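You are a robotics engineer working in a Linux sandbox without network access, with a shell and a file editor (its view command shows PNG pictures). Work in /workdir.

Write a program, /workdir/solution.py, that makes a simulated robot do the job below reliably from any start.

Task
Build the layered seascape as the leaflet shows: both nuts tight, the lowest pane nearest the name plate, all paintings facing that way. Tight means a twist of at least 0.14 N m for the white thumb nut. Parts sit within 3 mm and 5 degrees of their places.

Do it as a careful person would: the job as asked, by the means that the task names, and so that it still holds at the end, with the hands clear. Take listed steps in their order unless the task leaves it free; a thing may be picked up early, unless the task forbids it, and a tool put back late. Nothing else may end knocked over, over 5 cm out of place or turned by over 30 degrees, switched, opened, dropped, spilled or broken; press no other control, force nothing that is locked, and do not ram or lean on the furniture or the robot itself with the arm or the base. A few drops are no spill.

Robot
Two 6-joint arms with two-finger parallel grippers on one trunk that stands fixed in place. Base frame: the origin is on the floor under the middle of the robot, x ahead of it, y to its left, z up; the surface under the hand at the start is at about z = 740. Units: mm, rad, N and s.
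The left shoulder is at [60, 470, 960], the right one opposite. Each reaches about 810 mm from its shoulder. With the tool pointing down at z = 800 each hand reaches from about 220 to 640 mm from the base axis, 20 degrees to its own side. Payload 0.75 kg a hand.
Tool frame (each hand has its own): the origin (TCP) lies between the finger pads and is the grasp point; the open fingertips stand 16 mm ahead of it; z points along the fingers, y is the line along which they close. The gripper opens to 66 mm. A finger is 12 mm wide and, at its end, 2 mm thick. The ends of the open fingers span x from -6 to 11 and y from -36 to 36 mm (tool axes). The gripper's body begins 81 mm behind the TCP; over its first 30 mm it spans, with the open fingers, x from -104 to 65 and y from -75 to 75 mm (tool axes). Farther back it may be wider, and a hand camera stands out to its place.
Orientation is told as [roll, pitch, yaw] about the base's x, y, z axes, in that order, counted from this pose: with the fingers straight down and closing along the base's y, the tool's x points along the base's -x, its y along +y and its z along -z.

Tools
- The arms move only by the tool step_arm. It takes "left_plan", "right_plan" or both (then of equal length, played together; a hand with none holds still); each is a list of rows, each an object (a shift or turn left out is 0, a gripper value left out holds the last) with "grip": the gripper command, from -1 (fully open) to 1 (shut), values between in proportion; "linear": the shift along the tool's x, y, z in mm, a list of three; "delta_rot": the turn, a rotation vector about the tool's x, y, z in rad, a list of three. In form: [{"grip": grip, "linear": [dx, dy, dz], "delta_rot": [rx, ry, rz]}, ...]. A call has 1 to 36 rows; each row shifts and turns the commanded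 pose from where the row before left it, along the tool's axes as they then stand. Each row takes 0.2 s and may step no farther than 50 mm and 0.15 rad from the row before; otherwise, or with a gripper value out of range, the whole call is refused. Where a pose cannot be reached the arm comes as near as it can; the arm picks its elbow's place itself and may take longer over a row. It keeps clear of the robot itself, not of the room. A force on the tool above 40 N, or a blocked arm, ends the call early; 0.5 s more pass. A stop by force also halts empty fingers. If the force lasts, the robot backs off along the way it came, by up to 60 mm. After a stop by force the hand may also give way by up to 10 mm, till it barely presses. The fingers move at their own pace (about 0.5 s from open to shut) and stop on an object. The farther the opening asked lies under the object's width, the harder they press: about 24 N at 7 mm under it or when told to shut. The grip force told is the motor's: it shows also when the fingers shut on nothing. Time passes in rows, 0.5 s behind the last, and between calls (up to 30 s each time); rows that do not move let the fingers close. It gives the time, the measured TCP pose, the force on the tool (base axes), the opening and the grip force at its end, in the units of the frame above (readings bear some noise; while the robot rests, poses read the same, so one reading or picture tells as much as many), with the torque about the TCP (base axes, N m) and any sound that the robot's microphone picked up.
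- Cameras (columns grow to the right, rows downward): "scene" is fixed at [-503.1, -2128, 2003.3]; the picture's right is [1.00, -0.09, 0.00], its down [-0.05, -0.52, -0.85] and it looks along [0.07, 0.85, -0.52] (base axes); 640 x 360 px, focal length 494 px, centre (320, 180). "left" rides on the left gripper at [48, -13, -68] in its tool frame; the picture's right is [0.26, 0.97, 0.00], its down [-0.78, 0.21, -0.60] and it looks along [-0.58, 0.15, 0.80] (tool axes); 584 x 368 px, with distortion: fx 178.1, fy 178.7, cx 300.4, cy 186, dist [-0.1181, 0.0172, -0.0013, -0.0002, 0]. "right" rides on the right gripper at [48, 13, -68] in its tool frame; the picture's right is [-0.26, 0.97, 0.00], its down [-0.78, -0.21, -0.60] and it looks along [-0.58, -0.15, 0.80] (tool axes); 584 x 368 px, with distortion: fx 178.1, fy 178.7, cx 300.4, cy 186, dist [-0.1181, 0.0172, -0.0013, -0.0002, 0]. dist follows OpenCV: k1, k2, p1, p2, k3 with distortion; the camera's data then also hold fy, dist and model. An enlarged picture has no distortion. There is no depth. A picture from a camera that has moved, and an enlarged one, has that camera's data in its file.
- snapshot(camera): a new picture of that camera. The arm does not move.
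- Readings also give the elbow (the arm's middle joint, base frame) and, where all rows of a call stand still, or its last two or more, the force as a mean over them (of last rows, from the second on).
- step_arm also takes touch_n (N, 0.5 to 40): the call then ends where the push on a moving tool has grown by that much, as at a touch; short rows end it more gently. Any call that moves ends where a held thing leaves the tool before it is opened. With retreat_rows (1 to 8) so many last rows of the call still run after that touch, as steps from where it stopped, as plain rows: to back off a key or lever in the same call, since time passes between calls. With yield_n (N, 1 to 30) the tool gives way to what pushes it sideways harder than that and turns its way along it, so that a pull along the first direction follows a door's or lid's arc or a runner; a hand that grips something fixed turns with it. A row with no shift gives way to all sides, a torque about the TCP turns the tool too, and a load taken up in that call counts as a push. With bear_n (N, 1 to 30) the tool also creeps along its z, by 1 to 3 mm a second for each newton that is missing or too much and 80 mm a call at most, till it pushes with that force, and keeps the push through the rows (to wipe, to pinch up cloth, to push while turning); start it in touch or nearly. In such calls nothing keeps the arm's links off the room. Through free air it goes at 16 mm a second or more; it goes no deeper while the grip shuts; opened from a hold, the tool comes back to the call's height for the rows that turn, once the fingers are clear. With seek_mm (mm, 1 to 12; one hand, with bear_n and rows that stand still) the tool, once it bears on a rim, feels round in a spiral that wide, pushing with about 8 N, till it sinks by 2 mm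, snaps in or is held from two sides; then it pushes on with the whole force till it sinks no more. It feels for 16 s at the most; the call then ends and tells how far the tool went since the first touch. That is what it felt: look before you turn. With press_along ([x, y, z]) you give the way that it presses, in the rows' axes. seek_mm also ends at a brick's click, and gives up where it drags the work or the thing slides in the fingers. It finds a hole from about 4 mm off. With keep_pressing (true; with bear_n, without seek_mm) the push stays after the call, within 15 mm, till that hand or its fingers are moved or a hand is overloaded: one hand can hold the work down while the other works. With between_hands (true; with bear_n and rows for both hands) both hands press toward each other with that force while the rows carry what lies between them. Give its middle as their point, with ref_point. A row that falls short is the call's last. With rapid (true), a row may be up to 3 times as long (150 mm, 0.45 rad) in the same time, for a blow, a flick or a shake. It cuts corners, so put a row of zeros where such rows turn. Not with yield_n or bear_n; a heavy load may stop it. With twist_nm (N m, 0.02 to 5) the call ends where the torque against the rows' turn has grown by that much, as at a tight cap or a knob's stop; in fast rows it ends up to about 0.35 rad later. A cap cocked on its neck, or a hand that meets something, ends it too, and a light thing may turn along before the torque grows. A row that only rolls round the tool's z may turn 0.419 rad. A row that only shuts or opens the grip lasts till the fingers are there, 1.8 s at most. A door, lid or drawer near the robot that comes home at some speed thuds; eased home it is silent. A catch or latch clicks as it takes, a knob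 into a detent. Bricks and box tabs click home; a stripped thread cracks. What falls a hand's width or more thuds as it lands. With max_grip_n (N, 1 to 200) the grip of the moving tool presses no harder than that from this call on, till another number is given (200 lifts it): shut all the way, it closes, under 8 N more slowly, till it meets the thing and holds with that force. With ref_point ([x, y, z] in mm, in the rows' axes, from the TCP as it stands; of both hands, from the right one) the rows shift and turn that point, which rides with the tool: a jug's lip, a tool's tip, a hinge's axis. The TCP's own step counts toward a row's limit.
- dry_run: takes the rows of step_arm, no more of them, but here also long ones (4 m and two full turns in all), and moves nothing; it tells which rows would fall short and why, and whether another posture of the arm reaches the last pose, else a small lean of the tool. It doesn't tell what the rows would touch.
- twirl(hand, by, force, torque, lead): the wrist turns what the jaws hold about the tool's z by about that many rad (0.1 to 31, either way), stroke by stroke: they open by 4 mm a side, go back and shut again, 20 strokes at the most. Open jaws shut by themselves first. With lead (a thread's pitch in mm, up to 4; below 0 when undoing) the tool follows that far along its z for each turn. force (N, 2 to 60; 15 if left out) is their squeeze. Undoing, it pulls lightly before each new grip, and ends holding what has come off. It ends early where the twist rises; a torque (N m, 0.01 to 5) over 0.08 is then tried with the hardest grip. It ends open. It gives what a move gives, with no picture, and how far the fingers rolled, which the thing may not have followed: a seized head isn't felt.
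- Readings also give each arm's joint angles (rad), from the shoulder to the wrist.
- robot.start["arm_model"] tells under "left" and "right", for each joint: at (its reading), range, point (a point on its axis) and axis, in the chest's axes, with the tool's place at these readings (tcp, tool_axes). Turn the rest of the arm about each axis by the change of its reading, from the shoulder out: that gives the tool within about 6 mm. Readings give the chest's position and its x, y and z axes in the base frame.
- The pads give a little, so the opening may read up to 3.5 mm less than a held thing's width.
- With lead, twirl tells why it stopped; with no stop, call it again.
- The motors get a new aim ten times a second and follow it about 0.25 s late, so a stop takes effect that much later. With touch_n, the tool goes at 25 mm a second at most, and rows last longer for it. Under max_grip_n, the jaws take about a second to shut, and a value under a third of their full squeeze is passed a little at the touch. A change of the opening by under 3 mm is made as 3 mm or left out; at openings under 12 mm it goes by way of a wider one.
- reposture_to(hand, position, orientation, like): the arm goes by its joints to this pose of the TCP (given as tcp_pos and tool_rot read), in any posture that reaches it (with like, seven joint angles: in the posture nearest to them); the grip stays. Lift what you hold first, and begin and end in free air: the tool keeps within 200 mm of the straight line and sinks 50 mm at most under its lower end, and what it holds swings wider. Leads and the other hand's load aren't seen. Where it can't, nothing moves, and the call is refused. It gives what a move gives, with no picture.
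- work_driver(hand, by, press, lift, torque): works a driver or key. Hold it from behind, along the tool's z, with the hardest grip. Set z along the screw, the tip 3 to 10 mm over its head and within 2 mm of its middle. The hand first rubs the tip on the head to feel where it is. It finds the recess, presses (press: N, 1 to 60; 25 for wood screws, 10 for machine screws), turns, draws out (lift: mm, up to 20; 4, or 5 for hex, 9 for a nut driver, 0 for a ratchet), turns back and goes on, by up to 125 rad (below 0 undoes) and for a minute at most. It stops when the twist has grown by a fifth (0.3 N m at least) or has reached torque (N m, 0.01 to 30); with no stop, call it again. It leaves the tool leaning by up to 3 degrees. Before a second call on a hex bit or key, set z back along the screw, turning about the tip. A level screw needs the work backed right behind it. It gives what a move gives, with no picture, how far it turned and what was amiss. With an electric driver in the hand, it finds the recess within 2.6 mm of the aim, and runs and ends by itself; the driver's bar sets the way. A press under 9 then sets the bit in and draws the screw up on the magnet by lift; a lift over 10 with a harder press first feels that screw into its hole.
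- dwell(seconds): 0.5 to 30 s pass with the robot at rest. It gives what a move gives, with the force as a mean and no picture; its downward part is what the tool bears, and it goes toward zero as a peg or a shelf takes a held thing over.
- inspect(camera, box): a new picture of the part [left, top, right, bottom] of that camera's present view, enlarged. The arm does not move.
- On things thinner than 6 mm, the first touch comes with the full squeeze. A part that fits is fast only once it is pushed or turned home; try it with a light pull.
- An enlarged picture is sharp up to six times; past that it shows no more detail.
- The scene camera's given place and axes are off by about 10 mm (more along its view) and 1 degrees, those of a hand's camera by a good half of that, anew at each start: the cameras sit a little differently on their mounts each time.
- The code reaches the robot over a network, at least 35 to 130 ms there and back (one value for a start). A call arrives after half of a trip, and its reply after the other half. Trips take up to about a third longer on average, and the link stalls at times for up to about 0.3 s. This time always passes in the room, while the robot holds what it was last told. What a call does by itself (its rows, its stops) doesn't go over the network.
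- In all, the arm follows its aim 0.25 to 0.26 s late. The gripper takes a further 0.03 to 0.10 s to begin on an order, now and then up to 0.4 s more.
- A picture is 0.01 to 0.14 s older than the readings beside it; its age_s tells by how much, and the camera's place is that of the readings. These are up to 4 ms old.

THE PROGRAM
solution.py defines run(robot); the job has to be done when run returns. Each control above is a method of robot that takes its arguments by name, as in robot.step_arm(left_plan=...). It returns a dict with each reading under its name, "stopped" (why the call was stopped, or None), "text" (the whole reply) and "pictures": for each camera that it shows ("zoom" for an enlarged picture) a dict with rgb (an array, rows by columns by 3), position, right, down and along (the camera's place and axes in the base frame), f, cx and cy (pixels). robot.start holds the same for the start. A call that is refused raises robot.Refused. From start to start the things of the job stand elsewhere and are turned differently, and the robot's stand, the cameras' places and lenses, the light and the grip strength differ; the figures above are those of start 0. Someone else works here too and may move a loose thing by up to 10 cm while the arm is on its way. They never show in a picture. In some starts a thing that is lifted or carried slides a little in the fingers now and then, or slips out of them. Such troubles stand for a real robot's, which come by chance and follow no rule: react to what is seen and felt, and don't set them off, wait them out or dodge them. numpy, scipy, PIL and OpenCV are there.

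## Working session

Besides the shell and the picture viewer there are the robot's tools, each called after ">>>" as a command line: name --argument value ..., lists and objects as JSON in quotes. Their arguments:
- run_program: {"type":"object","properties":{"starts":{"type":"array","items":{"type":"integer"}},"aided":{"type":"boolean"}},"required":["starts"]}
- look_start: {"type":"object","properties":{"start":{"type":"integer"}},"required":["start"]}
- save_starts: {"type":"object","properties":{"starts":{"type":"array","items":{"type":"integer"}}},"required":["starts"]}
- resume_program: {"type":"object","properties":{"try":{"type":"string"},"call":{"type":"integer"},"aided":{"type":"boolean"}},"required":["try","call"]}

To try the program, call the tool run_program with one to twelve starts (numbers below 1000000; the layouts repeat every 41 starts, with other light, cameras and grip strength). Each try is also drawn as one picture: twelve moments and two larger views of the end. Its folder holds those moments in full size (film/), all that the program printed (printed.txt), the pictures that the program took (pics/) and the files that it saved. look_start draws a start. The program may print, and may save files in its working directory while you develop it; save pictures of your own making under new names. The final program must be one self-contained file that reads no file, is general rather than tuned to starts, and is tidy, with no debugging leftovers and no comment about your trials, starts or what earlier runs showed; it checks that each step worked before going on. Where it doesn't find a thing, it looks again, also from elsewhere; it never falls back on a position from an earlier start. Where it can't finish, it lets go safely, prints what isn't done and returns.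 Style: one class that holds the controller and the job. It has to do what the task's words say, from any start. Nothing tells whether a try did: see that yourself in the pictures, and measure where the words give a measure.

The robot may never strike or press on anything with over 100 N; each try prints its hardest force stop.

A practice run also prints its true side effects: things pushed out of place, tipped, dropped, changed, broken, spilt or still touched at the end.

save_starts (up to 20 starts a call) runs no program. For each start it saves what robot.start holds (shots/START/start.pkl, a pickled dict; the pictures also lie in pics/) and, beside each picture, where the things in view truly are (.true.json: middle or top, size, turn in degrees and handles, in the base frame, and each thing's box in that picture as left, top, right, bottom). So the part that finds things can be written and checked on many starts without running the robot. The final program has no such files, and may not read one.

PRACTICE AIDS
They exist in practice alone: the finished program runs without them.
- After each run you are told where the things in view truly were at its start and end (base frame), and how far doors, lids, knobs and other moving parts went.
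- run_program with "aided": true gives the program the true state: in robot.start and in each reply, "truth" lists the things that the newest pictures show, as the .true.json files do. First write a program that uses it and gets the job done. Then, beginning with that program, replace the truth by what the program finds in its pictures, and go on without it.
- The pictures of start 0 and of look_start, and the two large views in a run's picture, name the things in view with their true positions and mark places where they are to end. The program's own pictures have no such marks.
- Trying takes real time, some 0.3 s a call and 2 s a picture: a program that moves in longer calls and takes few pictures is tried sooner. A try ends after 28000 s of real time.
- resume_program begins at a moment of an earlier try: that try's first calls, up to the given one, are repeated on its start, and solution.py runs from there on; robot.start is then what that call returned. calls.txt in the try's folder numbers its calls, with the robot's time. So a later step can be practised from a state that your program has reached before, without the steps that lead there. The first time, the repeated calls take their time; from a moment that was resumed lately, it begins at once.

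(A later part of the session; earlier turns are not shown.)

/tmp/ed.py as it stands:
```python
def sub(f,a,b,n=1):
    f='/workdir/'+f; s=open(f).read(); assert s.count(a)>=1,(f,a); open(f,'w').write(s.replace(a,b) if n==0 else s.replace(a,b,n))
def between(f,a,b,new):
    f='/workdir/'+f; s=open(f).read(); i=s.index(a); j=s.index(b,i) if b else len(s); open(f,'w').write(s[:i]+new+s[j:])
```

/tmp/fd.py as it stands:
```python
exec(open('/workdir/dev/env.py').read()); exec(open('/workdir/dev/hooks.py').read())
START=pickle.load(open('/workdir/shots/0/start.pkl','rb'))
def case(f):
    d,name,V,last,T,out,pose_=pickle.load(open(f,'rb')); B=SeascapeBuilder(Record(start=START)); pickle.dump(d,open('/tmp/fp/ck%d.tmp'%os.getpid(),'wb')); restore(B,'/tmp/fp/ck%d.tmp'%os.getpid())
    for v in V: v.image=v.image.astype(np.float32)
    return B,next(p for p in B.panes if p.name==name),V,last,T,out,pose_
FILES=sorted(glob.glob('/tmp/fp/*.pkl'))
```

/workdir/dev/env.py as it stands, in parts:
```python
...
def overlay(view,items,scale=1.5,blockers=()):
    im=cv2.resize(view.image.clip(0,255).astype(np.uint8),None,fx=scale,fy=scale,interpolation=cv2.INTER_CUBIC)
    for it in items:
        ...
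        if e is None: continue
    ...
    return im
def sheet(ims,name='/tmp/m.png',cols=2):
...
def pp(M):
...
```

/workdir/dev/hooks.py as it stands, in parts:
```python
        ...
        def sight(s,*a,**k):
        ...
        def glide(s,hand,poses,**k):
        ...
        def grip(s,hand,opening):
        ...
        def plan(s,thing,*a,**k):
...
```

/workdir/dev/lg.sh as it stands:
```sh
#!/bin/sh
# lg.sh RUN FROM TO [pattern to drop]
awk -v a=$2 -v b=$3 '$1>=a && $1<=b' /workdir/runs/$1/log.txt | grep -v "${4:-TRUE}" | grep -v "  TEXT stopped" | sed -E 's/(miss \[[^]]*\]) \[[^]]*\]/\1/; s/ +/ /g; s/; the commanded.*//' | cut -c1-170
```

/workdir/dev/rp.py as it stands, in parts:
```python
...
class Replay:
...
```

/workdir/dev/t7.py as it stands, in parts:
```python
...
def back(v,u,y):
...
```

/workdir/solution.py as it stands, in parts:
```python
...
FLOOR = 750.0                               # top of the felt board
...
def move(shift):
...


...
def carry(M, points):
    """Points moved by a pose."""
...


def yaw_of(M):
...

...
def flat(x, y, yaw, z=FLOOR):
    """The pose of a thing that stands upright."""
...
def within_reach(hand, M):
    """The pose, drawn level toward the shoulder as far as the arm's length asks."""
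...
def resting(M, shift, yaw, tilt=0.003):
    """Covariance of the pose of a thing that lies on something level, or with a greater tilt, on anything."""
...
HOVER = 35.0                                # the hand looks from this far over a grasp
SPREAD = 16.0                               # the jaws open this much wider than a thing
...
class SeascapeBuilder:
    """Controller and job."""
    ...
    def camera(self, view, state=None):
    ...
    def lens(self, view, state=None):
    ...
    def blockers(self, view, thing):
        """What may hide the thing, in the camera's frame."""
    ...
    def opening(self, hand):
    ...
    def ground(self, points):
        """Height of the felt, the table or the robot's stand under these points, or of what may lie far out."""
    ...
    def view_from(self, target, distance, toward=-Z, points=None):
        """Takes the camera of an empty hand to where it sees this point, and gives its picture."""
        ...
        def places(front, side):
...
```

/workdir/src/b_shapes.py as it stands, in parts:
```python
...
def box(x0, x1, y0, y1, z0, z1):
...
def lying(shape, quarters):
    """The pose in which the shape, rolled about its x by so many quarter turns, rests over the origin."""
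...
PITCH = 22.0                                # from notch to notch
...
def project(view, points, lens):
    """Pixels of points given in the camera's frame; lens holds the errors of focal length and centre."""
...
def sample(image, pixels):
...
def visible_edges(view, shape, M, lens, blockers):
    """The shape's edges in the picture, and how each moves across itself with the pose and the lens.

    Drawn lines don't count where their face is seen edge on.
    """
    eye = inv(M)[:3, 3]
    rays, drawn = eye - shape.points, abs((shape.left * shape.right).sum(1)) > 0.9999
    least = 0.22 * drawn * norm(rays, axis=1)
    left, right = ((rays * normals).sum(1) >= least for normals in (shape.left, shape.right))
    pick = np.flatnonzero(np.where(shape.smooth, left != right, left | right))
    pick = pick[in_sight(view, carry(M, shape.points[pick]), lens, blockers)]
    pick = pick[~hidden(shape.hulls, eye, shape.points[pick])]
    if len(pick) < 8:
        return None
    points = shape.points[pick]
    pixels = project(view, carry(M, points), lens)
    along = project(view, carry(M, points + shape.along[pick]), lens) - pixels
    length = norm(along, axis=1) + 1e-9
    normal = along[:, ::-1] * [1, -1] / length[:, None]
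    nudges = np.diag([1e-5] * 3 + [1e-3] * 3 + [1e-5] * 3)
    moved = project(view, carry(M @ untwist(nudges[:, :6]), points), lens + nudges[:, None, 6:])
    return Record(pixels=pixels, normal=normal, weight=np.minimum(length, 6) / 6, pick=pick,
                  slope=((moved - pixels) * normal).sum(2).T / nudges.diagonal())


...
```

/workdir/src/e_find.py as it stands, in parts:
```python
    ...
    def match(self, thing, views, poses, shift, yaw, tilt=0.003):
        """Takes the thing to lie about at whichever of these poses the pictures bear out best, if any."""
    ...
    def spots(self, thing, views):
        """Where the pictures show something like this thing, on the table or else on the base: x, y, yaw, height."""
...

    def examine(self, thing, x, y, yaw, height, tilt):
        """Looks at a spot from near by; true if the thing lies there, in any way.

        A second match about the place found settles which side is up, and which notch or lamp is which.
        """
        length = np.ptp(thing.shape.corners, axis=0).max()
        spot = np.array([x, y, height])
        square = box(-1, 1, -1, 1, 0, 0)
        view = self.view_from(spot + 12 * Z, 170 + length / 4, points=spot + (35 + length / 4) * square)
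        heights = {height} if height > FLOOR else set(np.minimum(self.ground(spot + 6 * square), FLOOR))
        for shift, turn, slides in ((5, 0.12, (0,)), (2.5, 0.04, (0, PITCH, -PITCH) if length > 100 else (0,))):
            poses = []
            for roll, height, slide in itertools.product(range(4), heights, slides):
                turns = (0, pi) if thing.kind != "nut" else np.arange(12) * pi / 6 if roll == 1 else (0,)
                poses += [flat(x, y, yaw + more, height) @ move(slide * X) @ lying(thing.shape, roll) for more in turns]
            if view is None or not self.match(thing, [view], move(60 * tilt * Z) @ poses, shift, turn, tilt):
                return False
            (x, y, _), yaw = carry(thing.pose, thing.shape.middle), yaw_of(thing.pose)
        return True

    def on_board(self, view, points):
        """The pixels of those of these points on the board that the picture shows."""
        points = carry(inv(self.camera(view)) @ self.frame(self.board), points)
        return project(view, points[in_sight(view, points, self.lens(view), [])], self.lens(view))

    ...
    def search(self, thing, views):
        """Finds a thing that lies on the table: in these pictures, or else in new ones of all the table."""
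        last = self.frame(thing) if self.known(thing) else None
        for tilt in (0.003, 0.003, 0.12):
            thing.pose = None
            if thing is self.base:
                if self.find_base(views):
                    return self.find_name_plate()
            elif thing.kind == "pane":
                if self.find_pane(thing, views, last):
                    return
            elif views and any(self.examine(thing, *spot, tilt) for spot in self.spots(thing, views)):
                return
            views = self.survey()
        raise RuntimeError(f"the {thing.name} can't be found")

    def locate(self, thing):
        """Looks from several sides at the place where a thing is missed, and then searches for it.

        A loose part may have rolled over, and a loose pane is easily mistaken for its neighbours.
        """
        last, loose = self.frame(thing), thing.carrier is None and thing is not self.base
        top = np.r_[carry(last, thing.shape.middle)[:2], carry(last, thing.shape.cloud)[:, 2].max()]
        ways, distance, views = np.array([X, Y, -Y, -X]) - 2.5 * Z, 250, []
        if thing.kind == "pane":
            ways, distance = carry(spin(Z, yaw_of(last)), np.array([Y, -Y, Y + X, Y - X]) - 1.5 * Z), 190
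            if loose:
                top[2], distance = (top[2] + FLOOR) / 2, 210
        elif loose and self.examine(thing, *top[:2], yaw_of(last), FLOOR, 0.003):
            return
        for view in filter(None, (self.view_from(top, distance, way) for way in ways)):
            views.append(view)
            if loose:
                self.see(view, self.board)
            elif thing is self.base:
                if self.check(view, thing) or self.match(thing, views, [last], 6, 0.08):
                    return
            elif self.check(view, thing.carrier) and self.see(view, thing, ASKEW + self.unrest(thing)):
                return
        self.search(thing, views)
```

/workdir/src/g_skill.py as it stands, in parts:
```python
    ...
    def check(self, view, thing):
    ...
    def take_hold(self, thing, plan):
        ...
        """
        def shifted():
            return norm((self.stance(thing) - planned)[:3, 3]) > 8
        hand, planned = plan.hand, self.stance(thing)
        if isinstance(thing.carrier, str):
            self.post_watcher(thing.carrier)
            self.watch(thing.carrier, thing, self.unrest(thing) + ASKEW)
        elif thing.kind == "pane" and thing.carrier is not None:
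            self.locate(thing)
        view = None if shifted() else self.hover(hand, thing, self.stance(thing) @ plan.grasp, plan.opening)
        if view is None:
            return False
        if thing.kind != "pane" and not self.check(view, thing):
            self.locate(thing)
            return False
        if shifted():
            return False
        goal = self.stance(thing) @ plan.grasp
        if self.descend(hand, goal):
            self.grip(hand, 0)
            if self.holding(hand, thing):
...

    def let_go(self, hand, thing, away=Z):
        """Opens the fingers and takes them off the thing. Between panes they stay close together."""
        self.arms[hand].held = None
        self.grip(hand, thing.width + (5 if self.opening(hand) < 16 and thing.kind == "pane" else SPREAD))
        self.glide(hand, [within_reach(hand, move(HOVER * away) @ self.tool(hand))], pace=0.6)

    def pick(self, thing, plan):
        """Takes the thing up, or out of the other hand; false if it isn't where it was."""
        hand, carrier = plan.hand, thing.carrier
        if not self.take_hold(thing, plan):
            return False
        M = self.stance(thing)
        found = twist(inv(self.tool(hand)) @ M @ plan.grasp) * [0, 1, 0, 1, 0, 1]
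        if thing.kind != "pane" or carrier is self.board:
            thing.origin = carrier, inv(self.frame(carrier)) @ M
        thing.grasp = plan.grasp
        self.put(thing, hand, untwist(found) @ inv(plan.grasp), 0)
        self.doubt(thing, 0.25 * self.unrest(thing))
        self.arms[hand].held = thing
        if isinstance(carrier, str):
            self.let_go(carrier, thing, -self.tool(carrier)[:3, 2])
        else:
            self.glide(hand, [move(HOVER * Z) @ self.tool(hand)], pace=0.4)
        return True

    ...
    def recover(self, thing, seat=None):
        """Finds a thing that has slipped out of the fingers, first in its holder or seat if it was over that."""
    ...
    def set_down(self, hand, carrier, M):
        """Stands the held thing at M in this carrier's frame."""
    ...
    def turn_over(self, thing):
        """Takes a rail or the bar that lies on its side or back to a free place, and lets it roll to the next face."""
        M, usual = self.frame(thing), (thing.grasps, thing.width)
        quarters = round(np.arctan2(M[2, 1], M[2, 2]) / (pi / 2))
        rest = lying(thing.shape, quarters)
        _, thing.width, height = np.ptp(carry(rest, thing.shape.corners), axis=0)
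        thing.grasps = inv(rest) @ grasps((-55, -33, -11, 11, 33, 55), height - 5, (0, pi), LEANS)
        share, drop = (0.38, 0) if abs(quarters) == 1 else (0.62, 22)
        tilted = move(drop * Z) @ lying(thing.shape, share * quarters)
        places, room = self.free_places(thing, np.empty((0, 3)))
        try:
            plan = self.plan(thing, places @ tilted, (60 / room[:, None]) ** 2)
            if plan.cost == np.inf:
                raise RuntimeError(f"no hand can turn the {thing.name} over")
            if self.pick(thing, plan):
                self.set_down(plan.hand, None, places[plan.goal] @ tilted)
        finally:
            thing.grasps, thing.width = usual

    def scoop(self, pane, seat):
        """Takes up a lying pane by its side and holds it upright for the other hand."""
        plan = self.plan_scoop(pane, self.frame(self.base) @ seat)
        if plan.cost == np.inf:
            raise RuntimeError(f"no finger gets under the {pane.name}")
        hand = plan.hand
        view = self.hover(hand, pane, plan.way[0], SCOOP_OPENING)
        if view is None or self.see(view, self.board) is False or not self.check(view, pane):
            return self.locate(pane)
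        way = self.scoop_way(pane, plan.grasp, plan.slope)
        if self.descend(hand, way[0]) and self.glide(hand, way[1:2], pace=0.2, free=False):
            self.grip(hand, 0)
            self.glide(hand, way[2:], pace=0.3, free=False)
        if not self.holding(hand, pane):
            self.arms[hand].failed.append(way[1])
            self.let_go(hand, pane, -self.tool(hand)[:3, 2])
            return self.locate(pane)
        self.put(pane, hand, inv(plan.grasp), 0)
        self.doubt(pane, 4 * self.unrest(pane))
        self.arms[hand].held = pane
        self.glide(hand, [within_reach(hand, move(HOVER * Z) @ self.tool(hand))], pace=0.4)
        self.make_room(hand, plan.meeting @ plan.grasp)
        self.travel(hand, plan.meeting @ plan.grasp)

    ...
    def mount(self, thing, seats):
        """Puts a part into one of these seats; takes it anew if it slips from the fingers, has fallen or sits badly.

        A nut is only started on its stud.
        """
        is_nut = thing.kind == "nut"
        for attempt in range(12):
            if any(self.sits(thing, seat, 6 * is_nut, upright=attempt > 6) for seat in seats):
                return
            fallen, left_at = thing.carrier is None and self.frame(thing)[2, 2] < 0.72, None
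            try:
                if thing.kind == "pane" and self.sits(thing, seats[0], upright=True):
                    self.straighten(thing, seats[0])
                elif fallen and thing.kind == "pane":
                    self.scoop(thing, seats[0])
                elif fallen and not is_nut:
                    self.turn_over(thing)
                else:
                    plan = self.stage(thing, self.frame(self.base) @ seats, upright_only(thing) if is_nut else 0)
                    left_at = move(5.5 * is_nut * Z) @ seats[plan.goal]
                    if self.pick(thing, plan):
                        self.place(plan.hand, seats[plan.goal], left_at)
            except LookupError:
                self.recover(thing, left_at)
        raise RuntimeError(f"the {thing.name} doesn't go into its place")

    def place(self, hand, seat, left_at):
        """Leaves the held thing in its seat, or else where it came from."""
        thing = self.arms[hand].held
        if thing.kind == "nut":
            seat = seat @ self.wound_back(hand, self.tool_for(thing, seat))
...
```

```bash
cd /workdir && for d in runs/0{2[0-9],3[01]}_*; do [ -f $d/log.txt ] || continue; grep -A12 "left the tool" $d/log.txt | grep -E "left the tool|RECOVER [a-z]" | sed -E 's/STOPPED step_arm stopped in//; s/: the held thing left the tool//; s/ +/ /g' | tr '\n' ' ' | sed "s|^|$(basename $d): |; s/$/\n/" ; done | cut -c1-260; ls -d runs/0{2[0-9],3[01]}_* | wc -l; dev/lg.sh 031_start346 30 34 | cut -c1-140 | head -20
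```

```text
020_start42: 56 row 7 (left hand); the commanded pose is now the measured one 56 TEXT stopped in row 7 (left hand); the commanded pose is now the measured one 
020_start47: 55 row 5 (left hand); the commanded pose is now the measured one 55 TEXT stopped in row 5 (left hand); the commanded pose is now the measured one 
020_start49: 182 row 7 (left hand); the commanded pose is now the measured one 182 TEXT stopped in row 7 (left hand); the commanded pose is now the measured one 
020_start50: 185 row 7 (left hand); the commanded pose is now the measured one 185 TEXT stopped in row 7 (left hand); the commanded pose is now the measured one 
020_start52: 219 row 15 (left hand); the commanded pose is now the measured one 219 TEXT stopped in row 15 (left hand); the commanded pose is now the measured one 
021_start42: 201 row 6 (left hand); the commanded pose is now the measured one 201 TEXT stopped in row 6 (left hand); the commanded pose is now the measured one 
021_start44: 181 row 14 (right hand); the commanded pose is now the measured one 181 TEXT stopped in row 14 (right hand); the commanded pose is now the measured one 
021_start45: 198 row 1 (left hand); the commanded pose is now the measured one 198 TEXT stopped in row 1 (left hand); the commanded pose is now the measured one 206 row 6 (left hand); the commanded pose is now the measured one 206 TEXT stopped in row 6 (left h
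021_start49: 262 row 15 (right hand); the commanded pose is now the measured one 262 TEXT stopped in row 15 (right hand); the commanded pose is now the measured one 
021_start50: 260 row 16 (left hand); the commanded pose is now the measured one 260 TEXT stopped in row 16 (left hand); the commanded pose is now the measured one 278 row 5 (left hand); the commanded pose is now the measured one 278 TEXT stopped in row 5 (left
021_start55: 203 row 16 (left hand); the commanded pose is now the measured one 203 TEXT stopped in row 16 (left hand); the commanded pose is now the measured one 
021_start59: 146 row 8 (left hand); the commanded pose is now the measured one 146 TEXT stopped in row 8 (left hand); the commanded pose is now the measured one 
021_start78: 76 row 5 (right hand); the commanded pose is now the measured one 76 TEXT stopped in row 5 (right hand); the commanded pose is now the measured one 76 RECOVER rail 140 row 28 (right hand); the commanded pose is now the measured one 140 TEXT stoppe
022_start44: 154 row 7 (right hand); the commanded pose is now the measured one 154 TEXT stopped in row 7 (right hand); the commanded pose is now the measured one 154 RECOVER right nut 
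022_start45: 415 row 5 (right hand); the commanded pose is now the measured one 415 TEXT stopped in row 5 (right hand); the commanded pose is now the measured one 415 RECOVER right hill pane 
022_start49: 74 row 5 (left hand); the commanded pose is now the measured one 74 TEXT stopped in row 5 (left hand); the commanded pose is now the measured one 74 RECOVER left light bar 89 row 5 (left hand); the commanded pose is now the measured one 89 TEXT st
023_start84: 256 row 15 (left hand); the commanded pose is now the measured one 256 TEXT stopped in row 15 (left hand); the commanded pose is now the measured one 256 RECOVER left nut 
023_start87: 100 row 6 (right hand); the commanded pose is now the measured one 100 TEXT stopped in row 6 (right hand); the commanded pose is now the measured one 100 RECOVER right rail 370 row 5 (right hand); the commanded pose is now the measured one 370 TEX
024_start125: 370 row 5 (right hand); the commanded pose is now the measured one 370 TEXT stopped in row 5 (right hand); the commanded pose is now the measured one 370 RECOVER right wave pane 
024_start153: 76 row 5 (right hand); the commanded pose is now the measured one 76 TEXT stopped in row 5 (right hand); the commanded pose is now the measured one 76 RECOVER right rail 404 row 5 (right hand); the commanded pose is now the measured one 404 TEXT 
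024_start162: 133 row 5 (left hand); the commanded pose is now the measured one 133 TEXT stopped in row 5 (left hand); the commanded pose is now the measured one 133 RECOVER left rail 433 row 4 (right hand); the commanded pose is now the measured one 433 TEXT 
025_start168: 78 row 5 (right hand); the commanded pose is now the measured one 78 TEXT stopped in row 5 (right hand); the commanded pose is now the measured one 
026_start182: 81 row 5 (left hand); the commanded pose is now the measured one 81 TEXT stopped in row 5 (left hand); the commanded pose is now the measured one 81 RECOVER left rail 
026_start186: 56 row 5 (left hand); the commanded pose is now the measured one 56 TEXT stopped in row 5 (left hand); the commanded pose is now the measured one 56 RECOVER left light bar 
026_start190: 56 row 8 (left hand); the commanded pose is now the measured one 56 TEXT stopped in row 8 (left hand); the commanded pose is now the measured one 56 RECOVER left light bar 95 row 8 (right hand); the commanded pose is now the measured one 95 TEXT 
029_start247: 169 row 5 (right hand); the commanded pose is now the measured one 169 TEXT stopped in row 5 (right hand); the commanded pose is now the measured one 169 RECOVER sand pane 281 row 5 (left hand); the commanded pose is now the measured one 281 TEXT
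029_start249: 295 row 4 (left hand); the commanded pose is now the measured one 295 TEXT stopped in row 4 (left hand); the commanded pose is now the measured one 295 RECOVER surf pane 
030_start298: 120 row 5 (right hand); the commanded pose is now the measured one 120 TEXT stopped in row 5 (right hand); the commanded pose is now the measured one 120 RECOVER rail 
030_start310: 57 row 1 (left hand); the commanded pose is now the measured one 57 TEXT stopped in row 1 (left hand); the commanded pose is now the measured one 57 RECOVER light bar 
031_start347: 400 row 5 (right hand); the commanded pose is now the measured one 400 TEXT stopped in row 5 (right hand); the commanded pose is now the measured one 400 RECOVER wave pane 568 row 5 (left hand); the commanded pose is now the measured one 568 TEXT
031_start352: 93 row 28 (right hand); the commanded pose is now the measured one 93 TEXT stopped in row 28 (right hand); the commanded pose is now the measured one 93 RECOVER rail 
108
30 travel right True [ 600. -280. 1010.] miss [ 0.6 0.7 -0.8]
32 travel right True [ 480. -330. 1010.] miss [-0.7 -1.1 -0.5]
34 travel right True [ 300. -330. 1000.] miss [ 1.3 -0.7 0.6]
34 MATCH base
34 see base True 0.83/161/0.7 moved (-0.0,0.1,-4.7|-0.4,0.6,0.0) pose (510.5,-54.2,750.0|-0.0,-0.0,91.1)
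34 MATCH -> True
34 see base True 0.83/75/2.3 moved (6.0,-2.7,8.0|2.7,2.4,5.8) pose (506.4,-48.1,750.0|-0.0,0.0,93.0)
34 see base True 0.93/135/0.8 moved (0.4,2.0,-0.9|0.3,0.1,-0.1) pose (505.6,-48.4,750.0|-0.0,0.0,92.9)
34 see base True 0.93/172/0.9 moved (0.4,-0.3,0.5|0.2,0.0,0.0) pose (506.8,-47.7,750.0|-0.0,0.0,93.1)
34 see base True 0.90/191/2.4 moved (7.5,-4.6,-3.4|1.4,0.0,0.4) pose (512.3,-49.9,750.0|0.0,0.1,92.2)
34 see base True 0.92/172/1.6 moved (0.1,2.3,-1.2|0.3,-0.1,-0.1) pose (512.1,-48.1,750.0|0.0,0.1,92.2)
34 see base True 0.89/183/1.2 moved (1.4,1.3,0.0|0.1,-0.2,0.0) pose (511.9,-47.6,750.0|0.0,0.0,92.1)
34 see base True 0.90/88/0.8 moved (0.9,0.0,-0.5|0.1,-0.0,0.0) pose (511.6,-46.9,750.0|0.0,0.0,92.2)
34 see base True 0.92/137/1.2 moved (-1.7,0.8,-0.4|0.1,0.2,-0.1) pose (511.3,-47.1,750.0|0.1,0.0,92.2)
34 see base True 0.86/140/0.9 moved (0.5,-1.2,0.9|-0.0,-0.1,-0.1) pose (511.7,-47.0,750.0|0.0,0.0,92.2)
34 see base True 0.94/104/0.5 moved (0.8,0.5,-0.5|0.0,-0.1,0.0) pose (511.6,-47.2,750.0|0.0,0.0,92.2)
34 see base True 0.89/44/0.9 moved (0.9,-1.0,0.6|-0.1,-0.0,0.0) pose (512.2,-46.7,750.0|0.0,0.0,92.3)
34 see base True 0.93/54/0.5 moved (-1.0,0.3,-1.0|0.0,0.1,0.0) pose (512.2,-46.9,750.0|0.0,0.0,92.3)
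34 see base True 0.90/78/0.5 moved (0.3,-1.0,-0.6|-0.0,0.0,0.1) pose (512.1,-46.7,750.0|0.0,0.0,92.3)
34 see board True 0.92/177/0.8 moved (0.3,1.8,-0.3|-0.0,-0.0,-0.3) pose (555.8,-23.6,750.0|-0.0,-0.0,-1.8)
```

```bash
cd /workdir && dev/lg.sh 031_start346 34 96 XXXX | grep -v "see base\|travel\|see board\|TRUE [^w]\|TEXT\|MATCH" | cut -c1-130 | head -60
```

```text
34 SEARCH light bar
34 EXAMINE light bar
36 see light bar True 0.93/155/0.9 moved (0.0,-0.0,0.6|-0.1,-0.0,-0.0) pose (307.5,-103.5,750.2|-0.0,-0.0,-92.8)
36 see light bar True 0.93/155/0.6 moved (0.0,-0.0,-0.1|-0.1,-0.1,0.0) pose (307.5,-103.3,750.2|-0.0,-0.0,-92.8)
36 EXAMINE -> True
36 SEARCH -> None
36 SEARCH rail
36 EXAMINE rail
39 see rail True 0.83/344/0.3 moved (-0.0,-0.0,-0.3|0.0,0.0,0.0) pose (499.2,118.3,750.2|-0.0,-0.0,-1.5)
39 see rail True 0.83/344/0.1 moved (0.0,0.0,-0.0|-0.0,-0.0,0.0) pose (499.2,118.3,750.2|-0.0,-0.0,-1.6)
39 EXAMINE -> True
39 SEARCH -> None
39 SEARCH rail
39 EXAMINE rail
41 see rail True 0.82/337/0.3 moved (0.0,0.0,0.3|-0.0,0.0,-0.0) pose (446.2,-176.6,750.2|-0.0,0.0,1.4)
41 see rail True 0.82/337/0.2 moved (0.0,-0.0,0.1|-0.0,0.0,-0.0) pose (446.3,-176.5,750.2|-0.0,0.0,1.4)
41 EXAMINE -> True
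41 SEARCH -> None
41 SEARCH nut
41 EXAMINE nut
43 EXAMINE -> False
43 EXAMINE nut
45 see nut True 0.93/63/0.6 moved (0.0,-0.0,-0.7|-0.0,0.1,0.1) pose (393.9,328.4,750.1|-0.0,-0.0,0.2)
45 see nut True 0.93/63/0.2 moved (-0.0,0.0,-0.1|-0.0,0.0,0.0) pose (394.0,328.4,750.2|-0.0,-0.0,0.2)
45 EXAMINE -> True
45 SEARCH -> None
45 SEARCH nut
45 EXAMINE nut
47 EXAMINE -> False
47 EXAMINE nut
49 EXAMINE -> False
49 EXAMINE nut
51 EXAMINE -> False
51 EXAMINE nut
53 EXAMINE -> False
53 EXAMINE nut
55 EXAMINE -> False
55 EXAMINE nut
58 EXAMINE -> False
58 EXAMINE nut
61 EXAMINE -> False
92 EXAMINE nut
94 see nut True 0.89/62/0.5 moved (-0.0,0.0,-0.4|0.0,0.0,0.0) pose (384.2,-277.6,750.2|-0.0,-0.0,45.0)
94 see nut True 0.89/62/0.2 moved (-0.0,-0.0,-0.1|0.0,0.0,0.0) pose (384.2,-277.6,750.2|-0.0,-0.0,45.0)
94 EXAMINE -> True
94 SEARCH -> None
94 FIND_NAME_PLATE
96 FIND_NAME_PLATE -> None
96 MARK found t 179.0
96 MOUNT light bar
96 STAGE light bar
96 PLAN light bar ('right', 1, 0.8, 38.0, '(-7.3,0.0,20.5|-49.6,0.0,173.0)')
96 STAGE -> ..
96 PICK light bar
96 TAKE_HOLD light bar
```

```bash
cd /workdir && cat dev/rp.py | head -40; dev/lg.sh 031_start346 42 94 XXXX | grep -B1 -A1 "EXAMINE nut" | grep travel | cut -c1-60; ls runs/031_start346/pics | grep png | sed -n 15,30p | tr '\n' ' '
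```

```text
# replay of a logged run: replies and pictures in the logged order, whatever is asked
exec(open('/workdir/dev/env.py').read())
import glob
class Stop(BaseException): pass
class Replay:
    Refused=ZeroDivisionError
    def __init__(s,run,upto=1e9):
        s.L=pickle.load(open(f'/workdir/runs/{run}/log.pkl','rb')); s.n=0; s.upto=upto; st=int(run.split('start')[1])
        s.files=sorted(glob.glob(f'/workdir/runs/{run}/pics/*.png')); s.dir=f'/workdir/runs/{run}/pics'
        s.pics=[(f,json.load(open(f[:-3]+'json'))) for f in s.files]; s.k=0
        s.start=s.fill(s.L[0][2])
    def fill(s,r):
        r=dict(r); out={}
        for c,p in r['pictures'].items():
            for f,j in s.pics:
                if f.endswith(c+'.png') and np.allclose(j['position'],p['position'],atol=.06) and abs(j['f']-p['f'])<.06 and abs(j['cx']-p['cx'])<.06: out[c]={**p,'rgb':cv2.imread(f)[...,::-1]}; break
            else: out[c]={**p,'rgb':np.zeros((368,584,3),np.uint8)}
        r['pictures']=out; return r
    def __getattr__(s,name):
        def f(**k):
            if s.n>=min(s.upto,len(s.L)-1): raise Stop
            s.n+=1; assert s.L[s.n][0]==name,(s.n,name,s.L[s.n][0]); return s.fill(s.L[s.n][2])
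        return f
def replay(run,upto):
    "steps through the log without the program's logic; gives builder and the views taken"
    R=Replay(run); B=SeascapeBuilder(R); views=[]
    for n in range(1,upto+1):
        name,k,_=R.L[n]; r=B.call(name)
        if name in('snapshot','inspect'): v=B.view_of(k['camera'],list(r['pictures'].values())[0]); v.n=n; views.append(v)
    return B,views
def surveyed(run):
    R=Replay(run); n=[i for i,l in enumerate(R.L) if l[0]=='snapshot'][13]; B,V=replay(run,n)
    B.see_fingers(*V[:7]); B.see_fingers(*V[7:])
    assert B.find_base(V) and B.find_board(V); return B,V,R
44 travel left True [381.58 369.98 860.28] miss [-0.33 0.05 
46 travel right True [ 421.68 -291.09 859.73] miss [-2.54 -1
48 travel left True [513.15 107.85 855.62] miss [-2.61 -1.22
50 travel left True [524.08 117.48 860.28] miss [ 0.02 -0.17
52 travel left True [678.55 243.38 928.09] miss [ 0.96 -0.06
54 travel left True [501.58 114.98 860.28] miss [ 0.47 -0.01
56 travel left True [ 300. 330. 1000.] miss [ 0.73 0.51 -0.0
59 travel right True [ 300. -330. 1000.] miss [ 1.08 -1.05 -
92 travel right True [ 300. -330. 1000.] miss [1.34 0.68 0.5
93 travel right True [ 421.68 -291.09 859.73] miss [ 0.73 -0
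035_right.png 038_right.png 040_right.png 044_zoom.png 048_zoom.png 051_zoom.png 054_zoom.png 056_zoom.png 059_zoom.png 061_zoom.png 064_zoom.png 066_zoom.png 069_zoom.png 073_zoom.png 077_zoom.png 081_left.png 
```

```bash
cd /workdir && cat > /tmp/t14.py <<'E'
exec(open('/workdir/dev/rp.py').read())
run='031_start346'; os.makedirs('/tmp/w',exist_ok=True); os.chdir('/tmp/w')
ns={}; exec(open(f'/workdir/runs/{run}/solution.py').read(),ns); R=Replay(run,95); S=ns['SeascapeBuilder']; m=S.match; ns['SHOW']=False; ims=[]
def f(s,thing,views,poses,*a):
    if thing.kind=='nut' and R.n in(43,47,94) and a[0]==5:
        rows=[]; sg=s.sight
        for M in poses:
            thing.pose=M; fit=sg(views[0],thing.shape,lambda _:M,s.blockers(views[0],thing),resting(M,*a)); rows.append(fit)
        thing.pose=None
        print(R.n,poses[0][:3,3],[(round(x.share,2),round(x.size)) if x else None for x in rows][:4],(s.camera(views[0])@rows[0].pose)[:3,3] if rows[0] else '')
        ims.append(overlay(views[0],[(thing.shape,inv(s.camera(views[0]))@poses[0],s.lens(views[0]),s.blockers(views[0],thing))],1.0))
    return m(s,thing,views,poses,*a)
S.match=f
try: ns['run'](R)
except Stop: pass
sheet(ims,cols=3)
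E
OMP_NUM_THREADS=1 python3 /tmp/t14.py 2>&1 | tail -5
```

```text
43 [ 382.5  -277.5   750.18] [(np.float64(0.62), 62), (np.float64(0.39), 34), (np.float64(0.37), 33), (np.float64(0.42), 33)] [ 384.03 -277.54  749.94]
47 [ 382.5  -277.5   750.18] [(np.float64(0.64), 63), (np.float64(0.37), 34), (np.float64(0.44), 33), (np.float64(0.41), 33)] [ 383.89 -277.56  750.15]
94 [ 382.5  -277.5   750.18] [(np.float64(0.89), 62), (np.float64(0.44), 33), (np.float64(0.45), 32), (np.float64(0.41), 33)] [ 384.05 -277.68  749.73]
```

View /tmp/m.png

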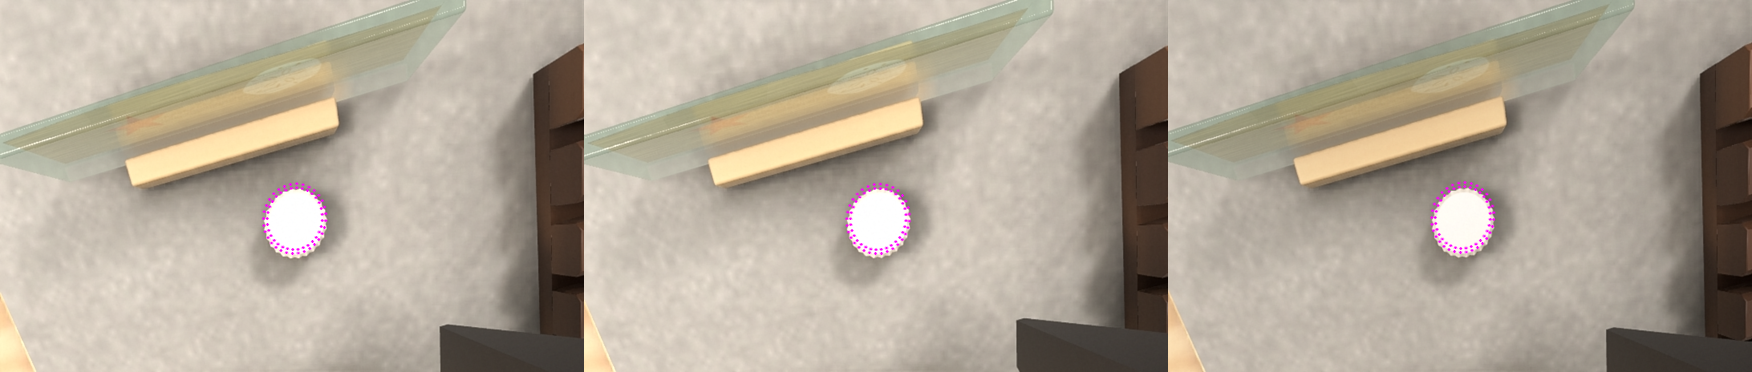

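```bash
cd /workdir && sed -i 's/\[(round(x.share,2),round(x.size)) if x else None for x in rows\]\[:4\]/[(round(float(x.share),2),round(x.size)) if x else None for x in rows]/' /tmp/t14.py && OMP_NUM_THREADS=1 python3 /tmp/t14.py 2>&1 | tail -3; grep -h -A3 "EXAMINE nut" runs/03[01]_*/log.txt runs/02[4-9]*/log.txt | grep -c . ; for f in runs/03[01]_*/log.txt runs/02[4-9]*/log.txt; do grep -A6 "EXAMINE nut" $f | grep -m2 "see nut" | awk '{split($5,a,"/"); print a[1]}'; done | sort -n | awk '{a[NR]=$1} END{for(i=1;i<=14;i++) printf "%s ",a[i]; print "... median",a[int(NR/2)],NR}'
```

```text
43 [ 382.5  -277.5   750.18] [(0.62, 62), (0.39, 34), (0.37, 33), (0.42, 33), (0.45, 33), (0.35, 34), (0.4, 34), (0.44, 34), (0.4, 33), (0.44, 33), (0.46, 33), (0.46, 34), (0.38, 34), (0.47, 59), (0.42, 34)] [ 384.03 -277.54  749.94]
47 [ 382.5  -277.5   750.18] [(0.64, 63), (0.37, 34), (0.44, 33), (0.41, 33), (0.47, 33), (0.43, 34), (0.43, 34), (0.47, 34), (0.43, 33), (0.43, 33), (0.5, 33), (0.43, 34), (0.42, 34), (0.46, 59), (0.47, 34)] [ 383.89 -277.56  750.15]
94 [ 382.5  -277.5   750.18] [(0.89, 62), (0.44, 33), (0.45, 32), (0.41, 33), (0.42, 34), (0.56, 34), (0.52, 34), (0.5, 33), (0.49, 33), (0.49, 33), (0.5, 34), (0.52, 34), (0.49, 33), (0.48, 59), (0.51, 33)] [ 384.05 -277.68  749.73]
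744
0.65 0.70 0.71 0.71 0.72 0.72 0.72 0.73 0.73 0.75 0.76 0.76 0.76 0.77 ... median 0.87 136
```

```bash
cd /workdir && cp -r src /tmp/src_031 && cat > /tmp/e9.py <<'E'
exec(open('/tmp/ed.py').read())
sub('src/b_shapes.py','''    Drawn lines don't count where their face is seen edge on.
''','''    Drawn lines don't count where their face is seen edge on. Edges count half where the picture is burnt out.
''')
sub('src/b_shapes.py','''    return Record(pixels=pixels, normal=normal, weight=np.minimum(length, 6) / 6, pick=pick,
''','''    burnt = sample(view.image, pixels + np.multiply.outer((-1.5, 1.5), normal)).min((0, 2)) > 248
    return Record(pixels=pixels, normal=normal, weight=np.minimum(length, 6) / 6 / (1 + burnt),
''')
# examine: direction, all shifts along a long part
between('src/e_find.py','''    def examine(self, thing''','''    def on_board(''','''    def match_along(self, thing, view, tilt=0.003):
        """The notches of a rail and the lamps of the bar repeat: tries the loose part some of them farther along."""
        if thing.kind in ("rail", "bar") and thing.carrier is None:
            self.match(thing, [view], thing.pose @ move(np.outer(np.arange(-4, 5), PITCH * X)), 1.5, 0.015, tilt)

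    def examine(self, thing, x, y, yaw, height, tilt=0.003, toward=-Z):
        """Looks at a spot from near by; true if the thing lies there, in any way.

        A second match about the place found settles which side is up.
        """
        length = np.ptp(thing.shape.corners, axis=0).max()
        spot, square = np.array([x, y, height]), box(-1, 1, -1, 1, 0, 0)
        view = self.view_from(spot + 12 * Z, 170 + length / 4, toward, spot + (35 + length / 4) * square)
        heights = {height} if height > FLOOR else set(np.minimum(self.ground(spot + 6 * square), FLOOR))
        for shift, turn in ((5, 0.12), (2.5, 0.04)):
            poses = []
            for roll, height in itertools.product(range(4), heights):
                turns = (0, pi) if thing.kind != "nut" else np.arange(12) * pi / 6 if roll == 1 else (0,)
                poses += [flat(x, y, yaw + more, height) @ lying(thing.shape, roll) for more in turns]
            if view is None or not self.match(thing, [view], move(60 * tilt * Z) @ poses, shift, turn, tilt):
                return False
            self.match_along(thing, view, tilt)
            (x, y, _), yaw = carry(thing.pose, thing.shape.middle), yaw_of(thing.pose)
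        return True

''')
sub('src/e_find.py','''        for tilt in (0.003, 0.003, 0.12):
            thing.pose = None
''','''        for tilt, toward in ((0.003, -Z), (0.003, 0.6 * X - Z), (0.12, -Z)):
            thing.pose = None
''')
sub('src/e_find.py','self.examine(thing, *spot, tilt) for','self.examine(thing, *spot, tilt, toward) for')
sub('src/e_find.py','yaw_of(last), FLOOR, 0.003):','yaw_of(last), FLOOR):')
sub('src/g_skill.py','''            self.locate(thing)
            return False
        if shifted():
''','''            self.locate(thing)
            return False
        self.match_along(thing, view)
        if shifted():
''')
between('src/g_skill.py','''    def let_go(self''','''    def pick(''','''    def let_go(self, hand, thing, backward=False):
        """Opens the fingers and takes them off the thing: up along the pads, or straight back.

        Between panes they stay close together.
        """
        self.arms[hand].held = None
        self.grip(hand, thing.width + (5 if self.opening(hand) < 16 and thing.kind == "pane" else SPREAD))
        tool = self.tool(hand)
        away = -Z if backward else tool[2, :3] * [1, 0, 1]
        self.glide(hand, [within_reach(hand, tool @ move(HOVER * away / norm(away)))], pace=0.6)

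''')
sub('src/g_skill.py','self.let_go(carrier, thing, -self.tool(carrier)[:3, 2])','self.let_go(carrier, thing, back=True)')
sub('src/g_skill.py','self.let_go(hand, pane, -self.tool(hand)[:3, 2])','self.let_go(hand, pane, back=True)')
sub('src/g_skill.py','def let_go(self, hand, thing, backward=False)','def let_go(self, hand, thing, back=False)')
sub('src/g_skill.py','-Z if backward else','-Z if back else')
sub('src/g_skill.py','''                self.set_down(plan.hand, None, places[plan.goal] @ tilted)
''','''                self.set_down(plan.hand, None, places[plan.goal] @ tilted)
                self.locate(thing)
''')
sub('src/g_skill.py','''        is_nut = thing.kind == "nut"
''','''        is_nut, looked_again = thing.kind == "nut", False
''')
sub('src/g_skill.py','''                self.recover(thing, left_at)
        raise''','''                self.recover(thing, left_at)
            except RuntimeError:
                if looked_again or thing.carrier is not None or thing.pose is None:
                    raise
                self.locate(thing)
                looked_again = True
        raise''')
sub('src/g_skill.py','''        A nut is only started on its stud.
''','''        A nut is only started on its stud. A loose part that no hand seems to get at is looked at once more.
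''')
E
python3 /tmp/e9.py; grep -n "\.pick\b" src/b_shapes.py dev/hooks.py dev/env.py | head -3
cat > /tmp/t15.py <<'E'
exec(open('/workdir/dev/rp.py').read())
# run the logged program, but at chosen calls try the new code on the same state
def probe(run,upto,hook,name):
    os.chdir('/tmp/w'); ns={}; exec(open(f'/workdir/runs/{run}/solution.py').read(),ns); R=Replay(run,upto); S=ns['SeascapeBuilder']; m=getattr(S,name); ns['SHOW']=False
    def f(s,*a,**k):
        import copy
        B=SeascapeBuilder.__new__(SeascapeBuilder); d={k:v for k,v in s.__dict__.items() if k not in('robot','fits','pick')}
        hook(R.n,B,d,a); return m(s,*a,**k)
    setattr(S,name,f)
    try: ns['run'](R)
    except Stop: pass
import copy
def h1(n,B,d,a):
    if a[0].kind=='nut' and n in(43,47,94) and a[3]==5:
        d,a=copy.deepcopy((d,a)); B.__dict__.update(d); t,V,P=a[:3]; rows=[]
        for M in P:
            t.pose=M; x=B.sight(V[0],t.shape,lambda _:M,B.blockers(V[0],t),resting(M,*a[3:])); rows.append((round(float(x.share),2),round(x.size)))
        print(n,rows)
def h2(n,B,d,a):
    if a[1].kind in('rail','bar') and a[1].carrier is None:
        d,a=copy.deepcopy((d,a)); B.__dict__.update(d); v,t=a; ok=B.check(v,t); M=t.pose; t0=time.time(); B.match_along(t,v); print(n,t.name,ok,pp(M),'->',pp(t.pose),f'{time.time()-t0:.1f}s')
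if __name__=='__main__':
    probe('031_start346',95,h1,'match'); probe('031_start333',80,h2,'check')
    for s in (330,338,367,352): probe(f'031_start{s}',126,h2,'check')
E
OMP_NUM_THREADS=1 python3 /tmp/t15.py 2>&1 | tail -30
```

```text
Traceback (most recent call last):
  File "<string>", line 2180, in g
  File "<string>", line 1975, in stage
RuntimeError: no hand can take the rail to its place
43 [(0.62, 62), (0.39, 34), (0.38, 33), (0.41, 32), (0.38, 33), (0.35, 34), (0.4, 34), (0.44, 34), (0.41, 33), (0.37, 33), (0.49, 33), (0.46, 33), (0.38, 34), (0.61, 45), (0.43, 33)]
47 [(0.64, 63), (0.38, 34), (0.44, 33), (0.41, 33), (0.37, 33), (0.44, 34), (0.43, 34), (0.47, 34), (0.43, 33), (0.44, 33), (0.5, 33), (0.44, 34), (0.42, 34), (0.59, 45), (0.47, 34)]
94 [(0.89, 62), (0.44, 33), (0.45, 32), (0.41, 33), (0.42, 34), (0.56, 34), (0.52, 34), (0.5, 33), (0.49, 33), (0.49, 33), (0.5, 34), (0.52, 34), (0.49, 33), (0.48, 59), (0.51, 33)]
51 light bar True (374.2,-78.3,750.3|0.0,-0.0,105.6) -> (374.2,-78.3,750.3|0.0,-0.0,105.6) 0.5s
73 rail True (465.3,162.7,750.0|-0.2,-0.1,-4.3) -> (443.3,164.4,750.0|-0.2,-0.1,-4.4) 0.8s
76 rail True (472.8,153.5,750.2|-0.6,-0.1,-3.4) -> (429.0,156.1,750.0|-0.6,-0.1,-3.4) 0.9s
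79 rail True (472.7,153.4,750.1|-0.5,-0.0,-3.5) -> (428.8,155.9,750.1|-0.5,-0.0,-3.5) 0.8s
52 light bar True (322.0,41.1,750.2|0.0,0.0,-89.8) -> (322.0,41.1,750.3|0.1,0.1,-89.8) 0.5s
75 rail True (482.9,-97.3,750.2|-0.0,-0.0,-179.9) -> (482.9,-97.3,750.2|-0.0,-0.0,-179.9) 0.8s
97 rail True (482.2,180.7,750.2|0.0,0.0,0.2) -> (482.2,180.7,750.2|0.0,0.0,0.2) 0.9s
51 light bar True (346.1,5.1,750.2|0.1,0.0,97.6) -> (346.3,5.1,750.2|0.1,0.1,97.5) 0.5s
74 rail True (534.0,-120.4,750.2|0.0,0.0,179.1) -> (534.0,-120.4,750.2|0.0,0.1,179.2) 0.8s
106 rail True (538.4,156.7,750.2|0.0,-0.0,-0.8) -> (538.5,156.8,750.2|0.0,-0.0,-0.8) 0.8s
50 light bar True (403.6,-4.8,750.3|-0.0,0.1,-87.1) -> (403.7,-4.9,750.3|-0.0,0.1,-87.2) 0.5s
73 rail True (470.3,-213.7,750.2|0.0,-0.0,-92.4) -> (470.2,-213.8,750.2|0.1,-0.0,-92.4) 1.0s
85 rail True (390.5,-80.4,750.2|0.1,0.1,-60.1) -> (390.4,-80.5,750.2|0.1,0.1,-60.1) 1.0s
88 rail True (390.4,-80.1,750.1|0.1,0.1,-60.1) -> (390.3,-80.0,750.1|0.1,0.1,-60.1) 0.8s
111 rail True (421.7,224.3,750.2|0.0,-0.0,-92.2) -> (421.7,224.3,750.2|0.1,-0.0,-92.2) 0.8s
124 rail True (351.3,79.9,750.4|0.1,0.0,89.7) -> (351.3,79.9,750.4|0.1,0.1,89.7) 0.8s
49 light bar True (432.3,276.2,750.2|-0.1,-0.0,80.2) -> (432.1,276.3,750.2|-0.1,-0.1,80.1) 0.5s
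72 rail True (512.9,-133.9,750.2|-0.0,0.1,-5.4) -> (513.0,-133.9,750.2|0.0,0.1,-5.3) 0.9s
84 rail True (433.0,-112.4,750.1|0.0,0.1,-0.1) -> (433.0,-112.4,750.1|0.0,0.1,-0.1) 0.9s
87 rail True (432.6,-112.7,750.1|0.0,0.1,-0.1) -> (432.6,-112.7,750.1|0.0,0.0,-0.1) 0.8s
113 rail True (362.2,-130.6,766.7|34.1,107.1,107.1) -> (362.2,-130.5,766.7|34.1,107.1,107.1) 0.5s
125 rail True (588.8,-72.1,759.5|28.7,28.3,86.0) -> (588.7,-94.3,759.5|28.8,28.4,86.0) 0.7s
```

```bash
cd /workdir && cat > /tmp/e10.py <<'E'
exec(open('/tmp/ed.py').read())
sub('src/b_shapes.py',''' Edges count half where the picture is burnt out.''','')
sub('src/b_shapes.py','''    burnt = sample(view.image, pixels + np.multiply.outer((-1.5, 1.5), normal)).min((0, 2)) > 248
    return Record(pixels=pixels, normal=normal, weight=np.minimum(length, 6) / 6 / (1 + burnt),
''','''    return Record(pixels=pixels, normal=normal, weight=np.minimum(length, 6) / 6,
''')
sub('src/e_find.py','''        for tilt, toward in ((0.003, -Z), (0.003, 0.6 * X - Z), (0.12, -Z)):
''','''        for tilt in (0.003, 0.003, 0.12):
''')
sub('src/e_find.py','''            elif views and any(self.examine(thing, *spot, tilt, toward) for spot in self.spots(thing, views)):
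''','''            elif views and any(self.examine(thing, *spot, tilt, toward)
                               for toward in (-Z, 0.6 * X - Z) for spot in self.spots(thing, views)):
''')
E
python3 /tmp/e10.py; python3 - <<'E'
exec(open('/tmp/fd.py').read())
ims=[]
for f in ('247_180','259_240','303_288','310_269'):
    B,p,V,last,T,out,M=case(f'/tmp/fp/{f}.pkl')
    for v in V[1:3]:
        c=project(v,carry(inv(B.camera(v)),np.array(T['centre'])),B.lens(v)).astype(int)
        im=np.pad(v.image.astype(np.uint8),((100,100),(100,100),(0,0)))[c[1]+30:c[1]+170,c[0]+20:c[0]+180]
        ims.append(cv2.resize(im,None,fx=2.2,fy=2.2,interpolation=cv2.INTER_CUBIC))
sheet(ims,cols=4)
E
```

```text
(no output)
```

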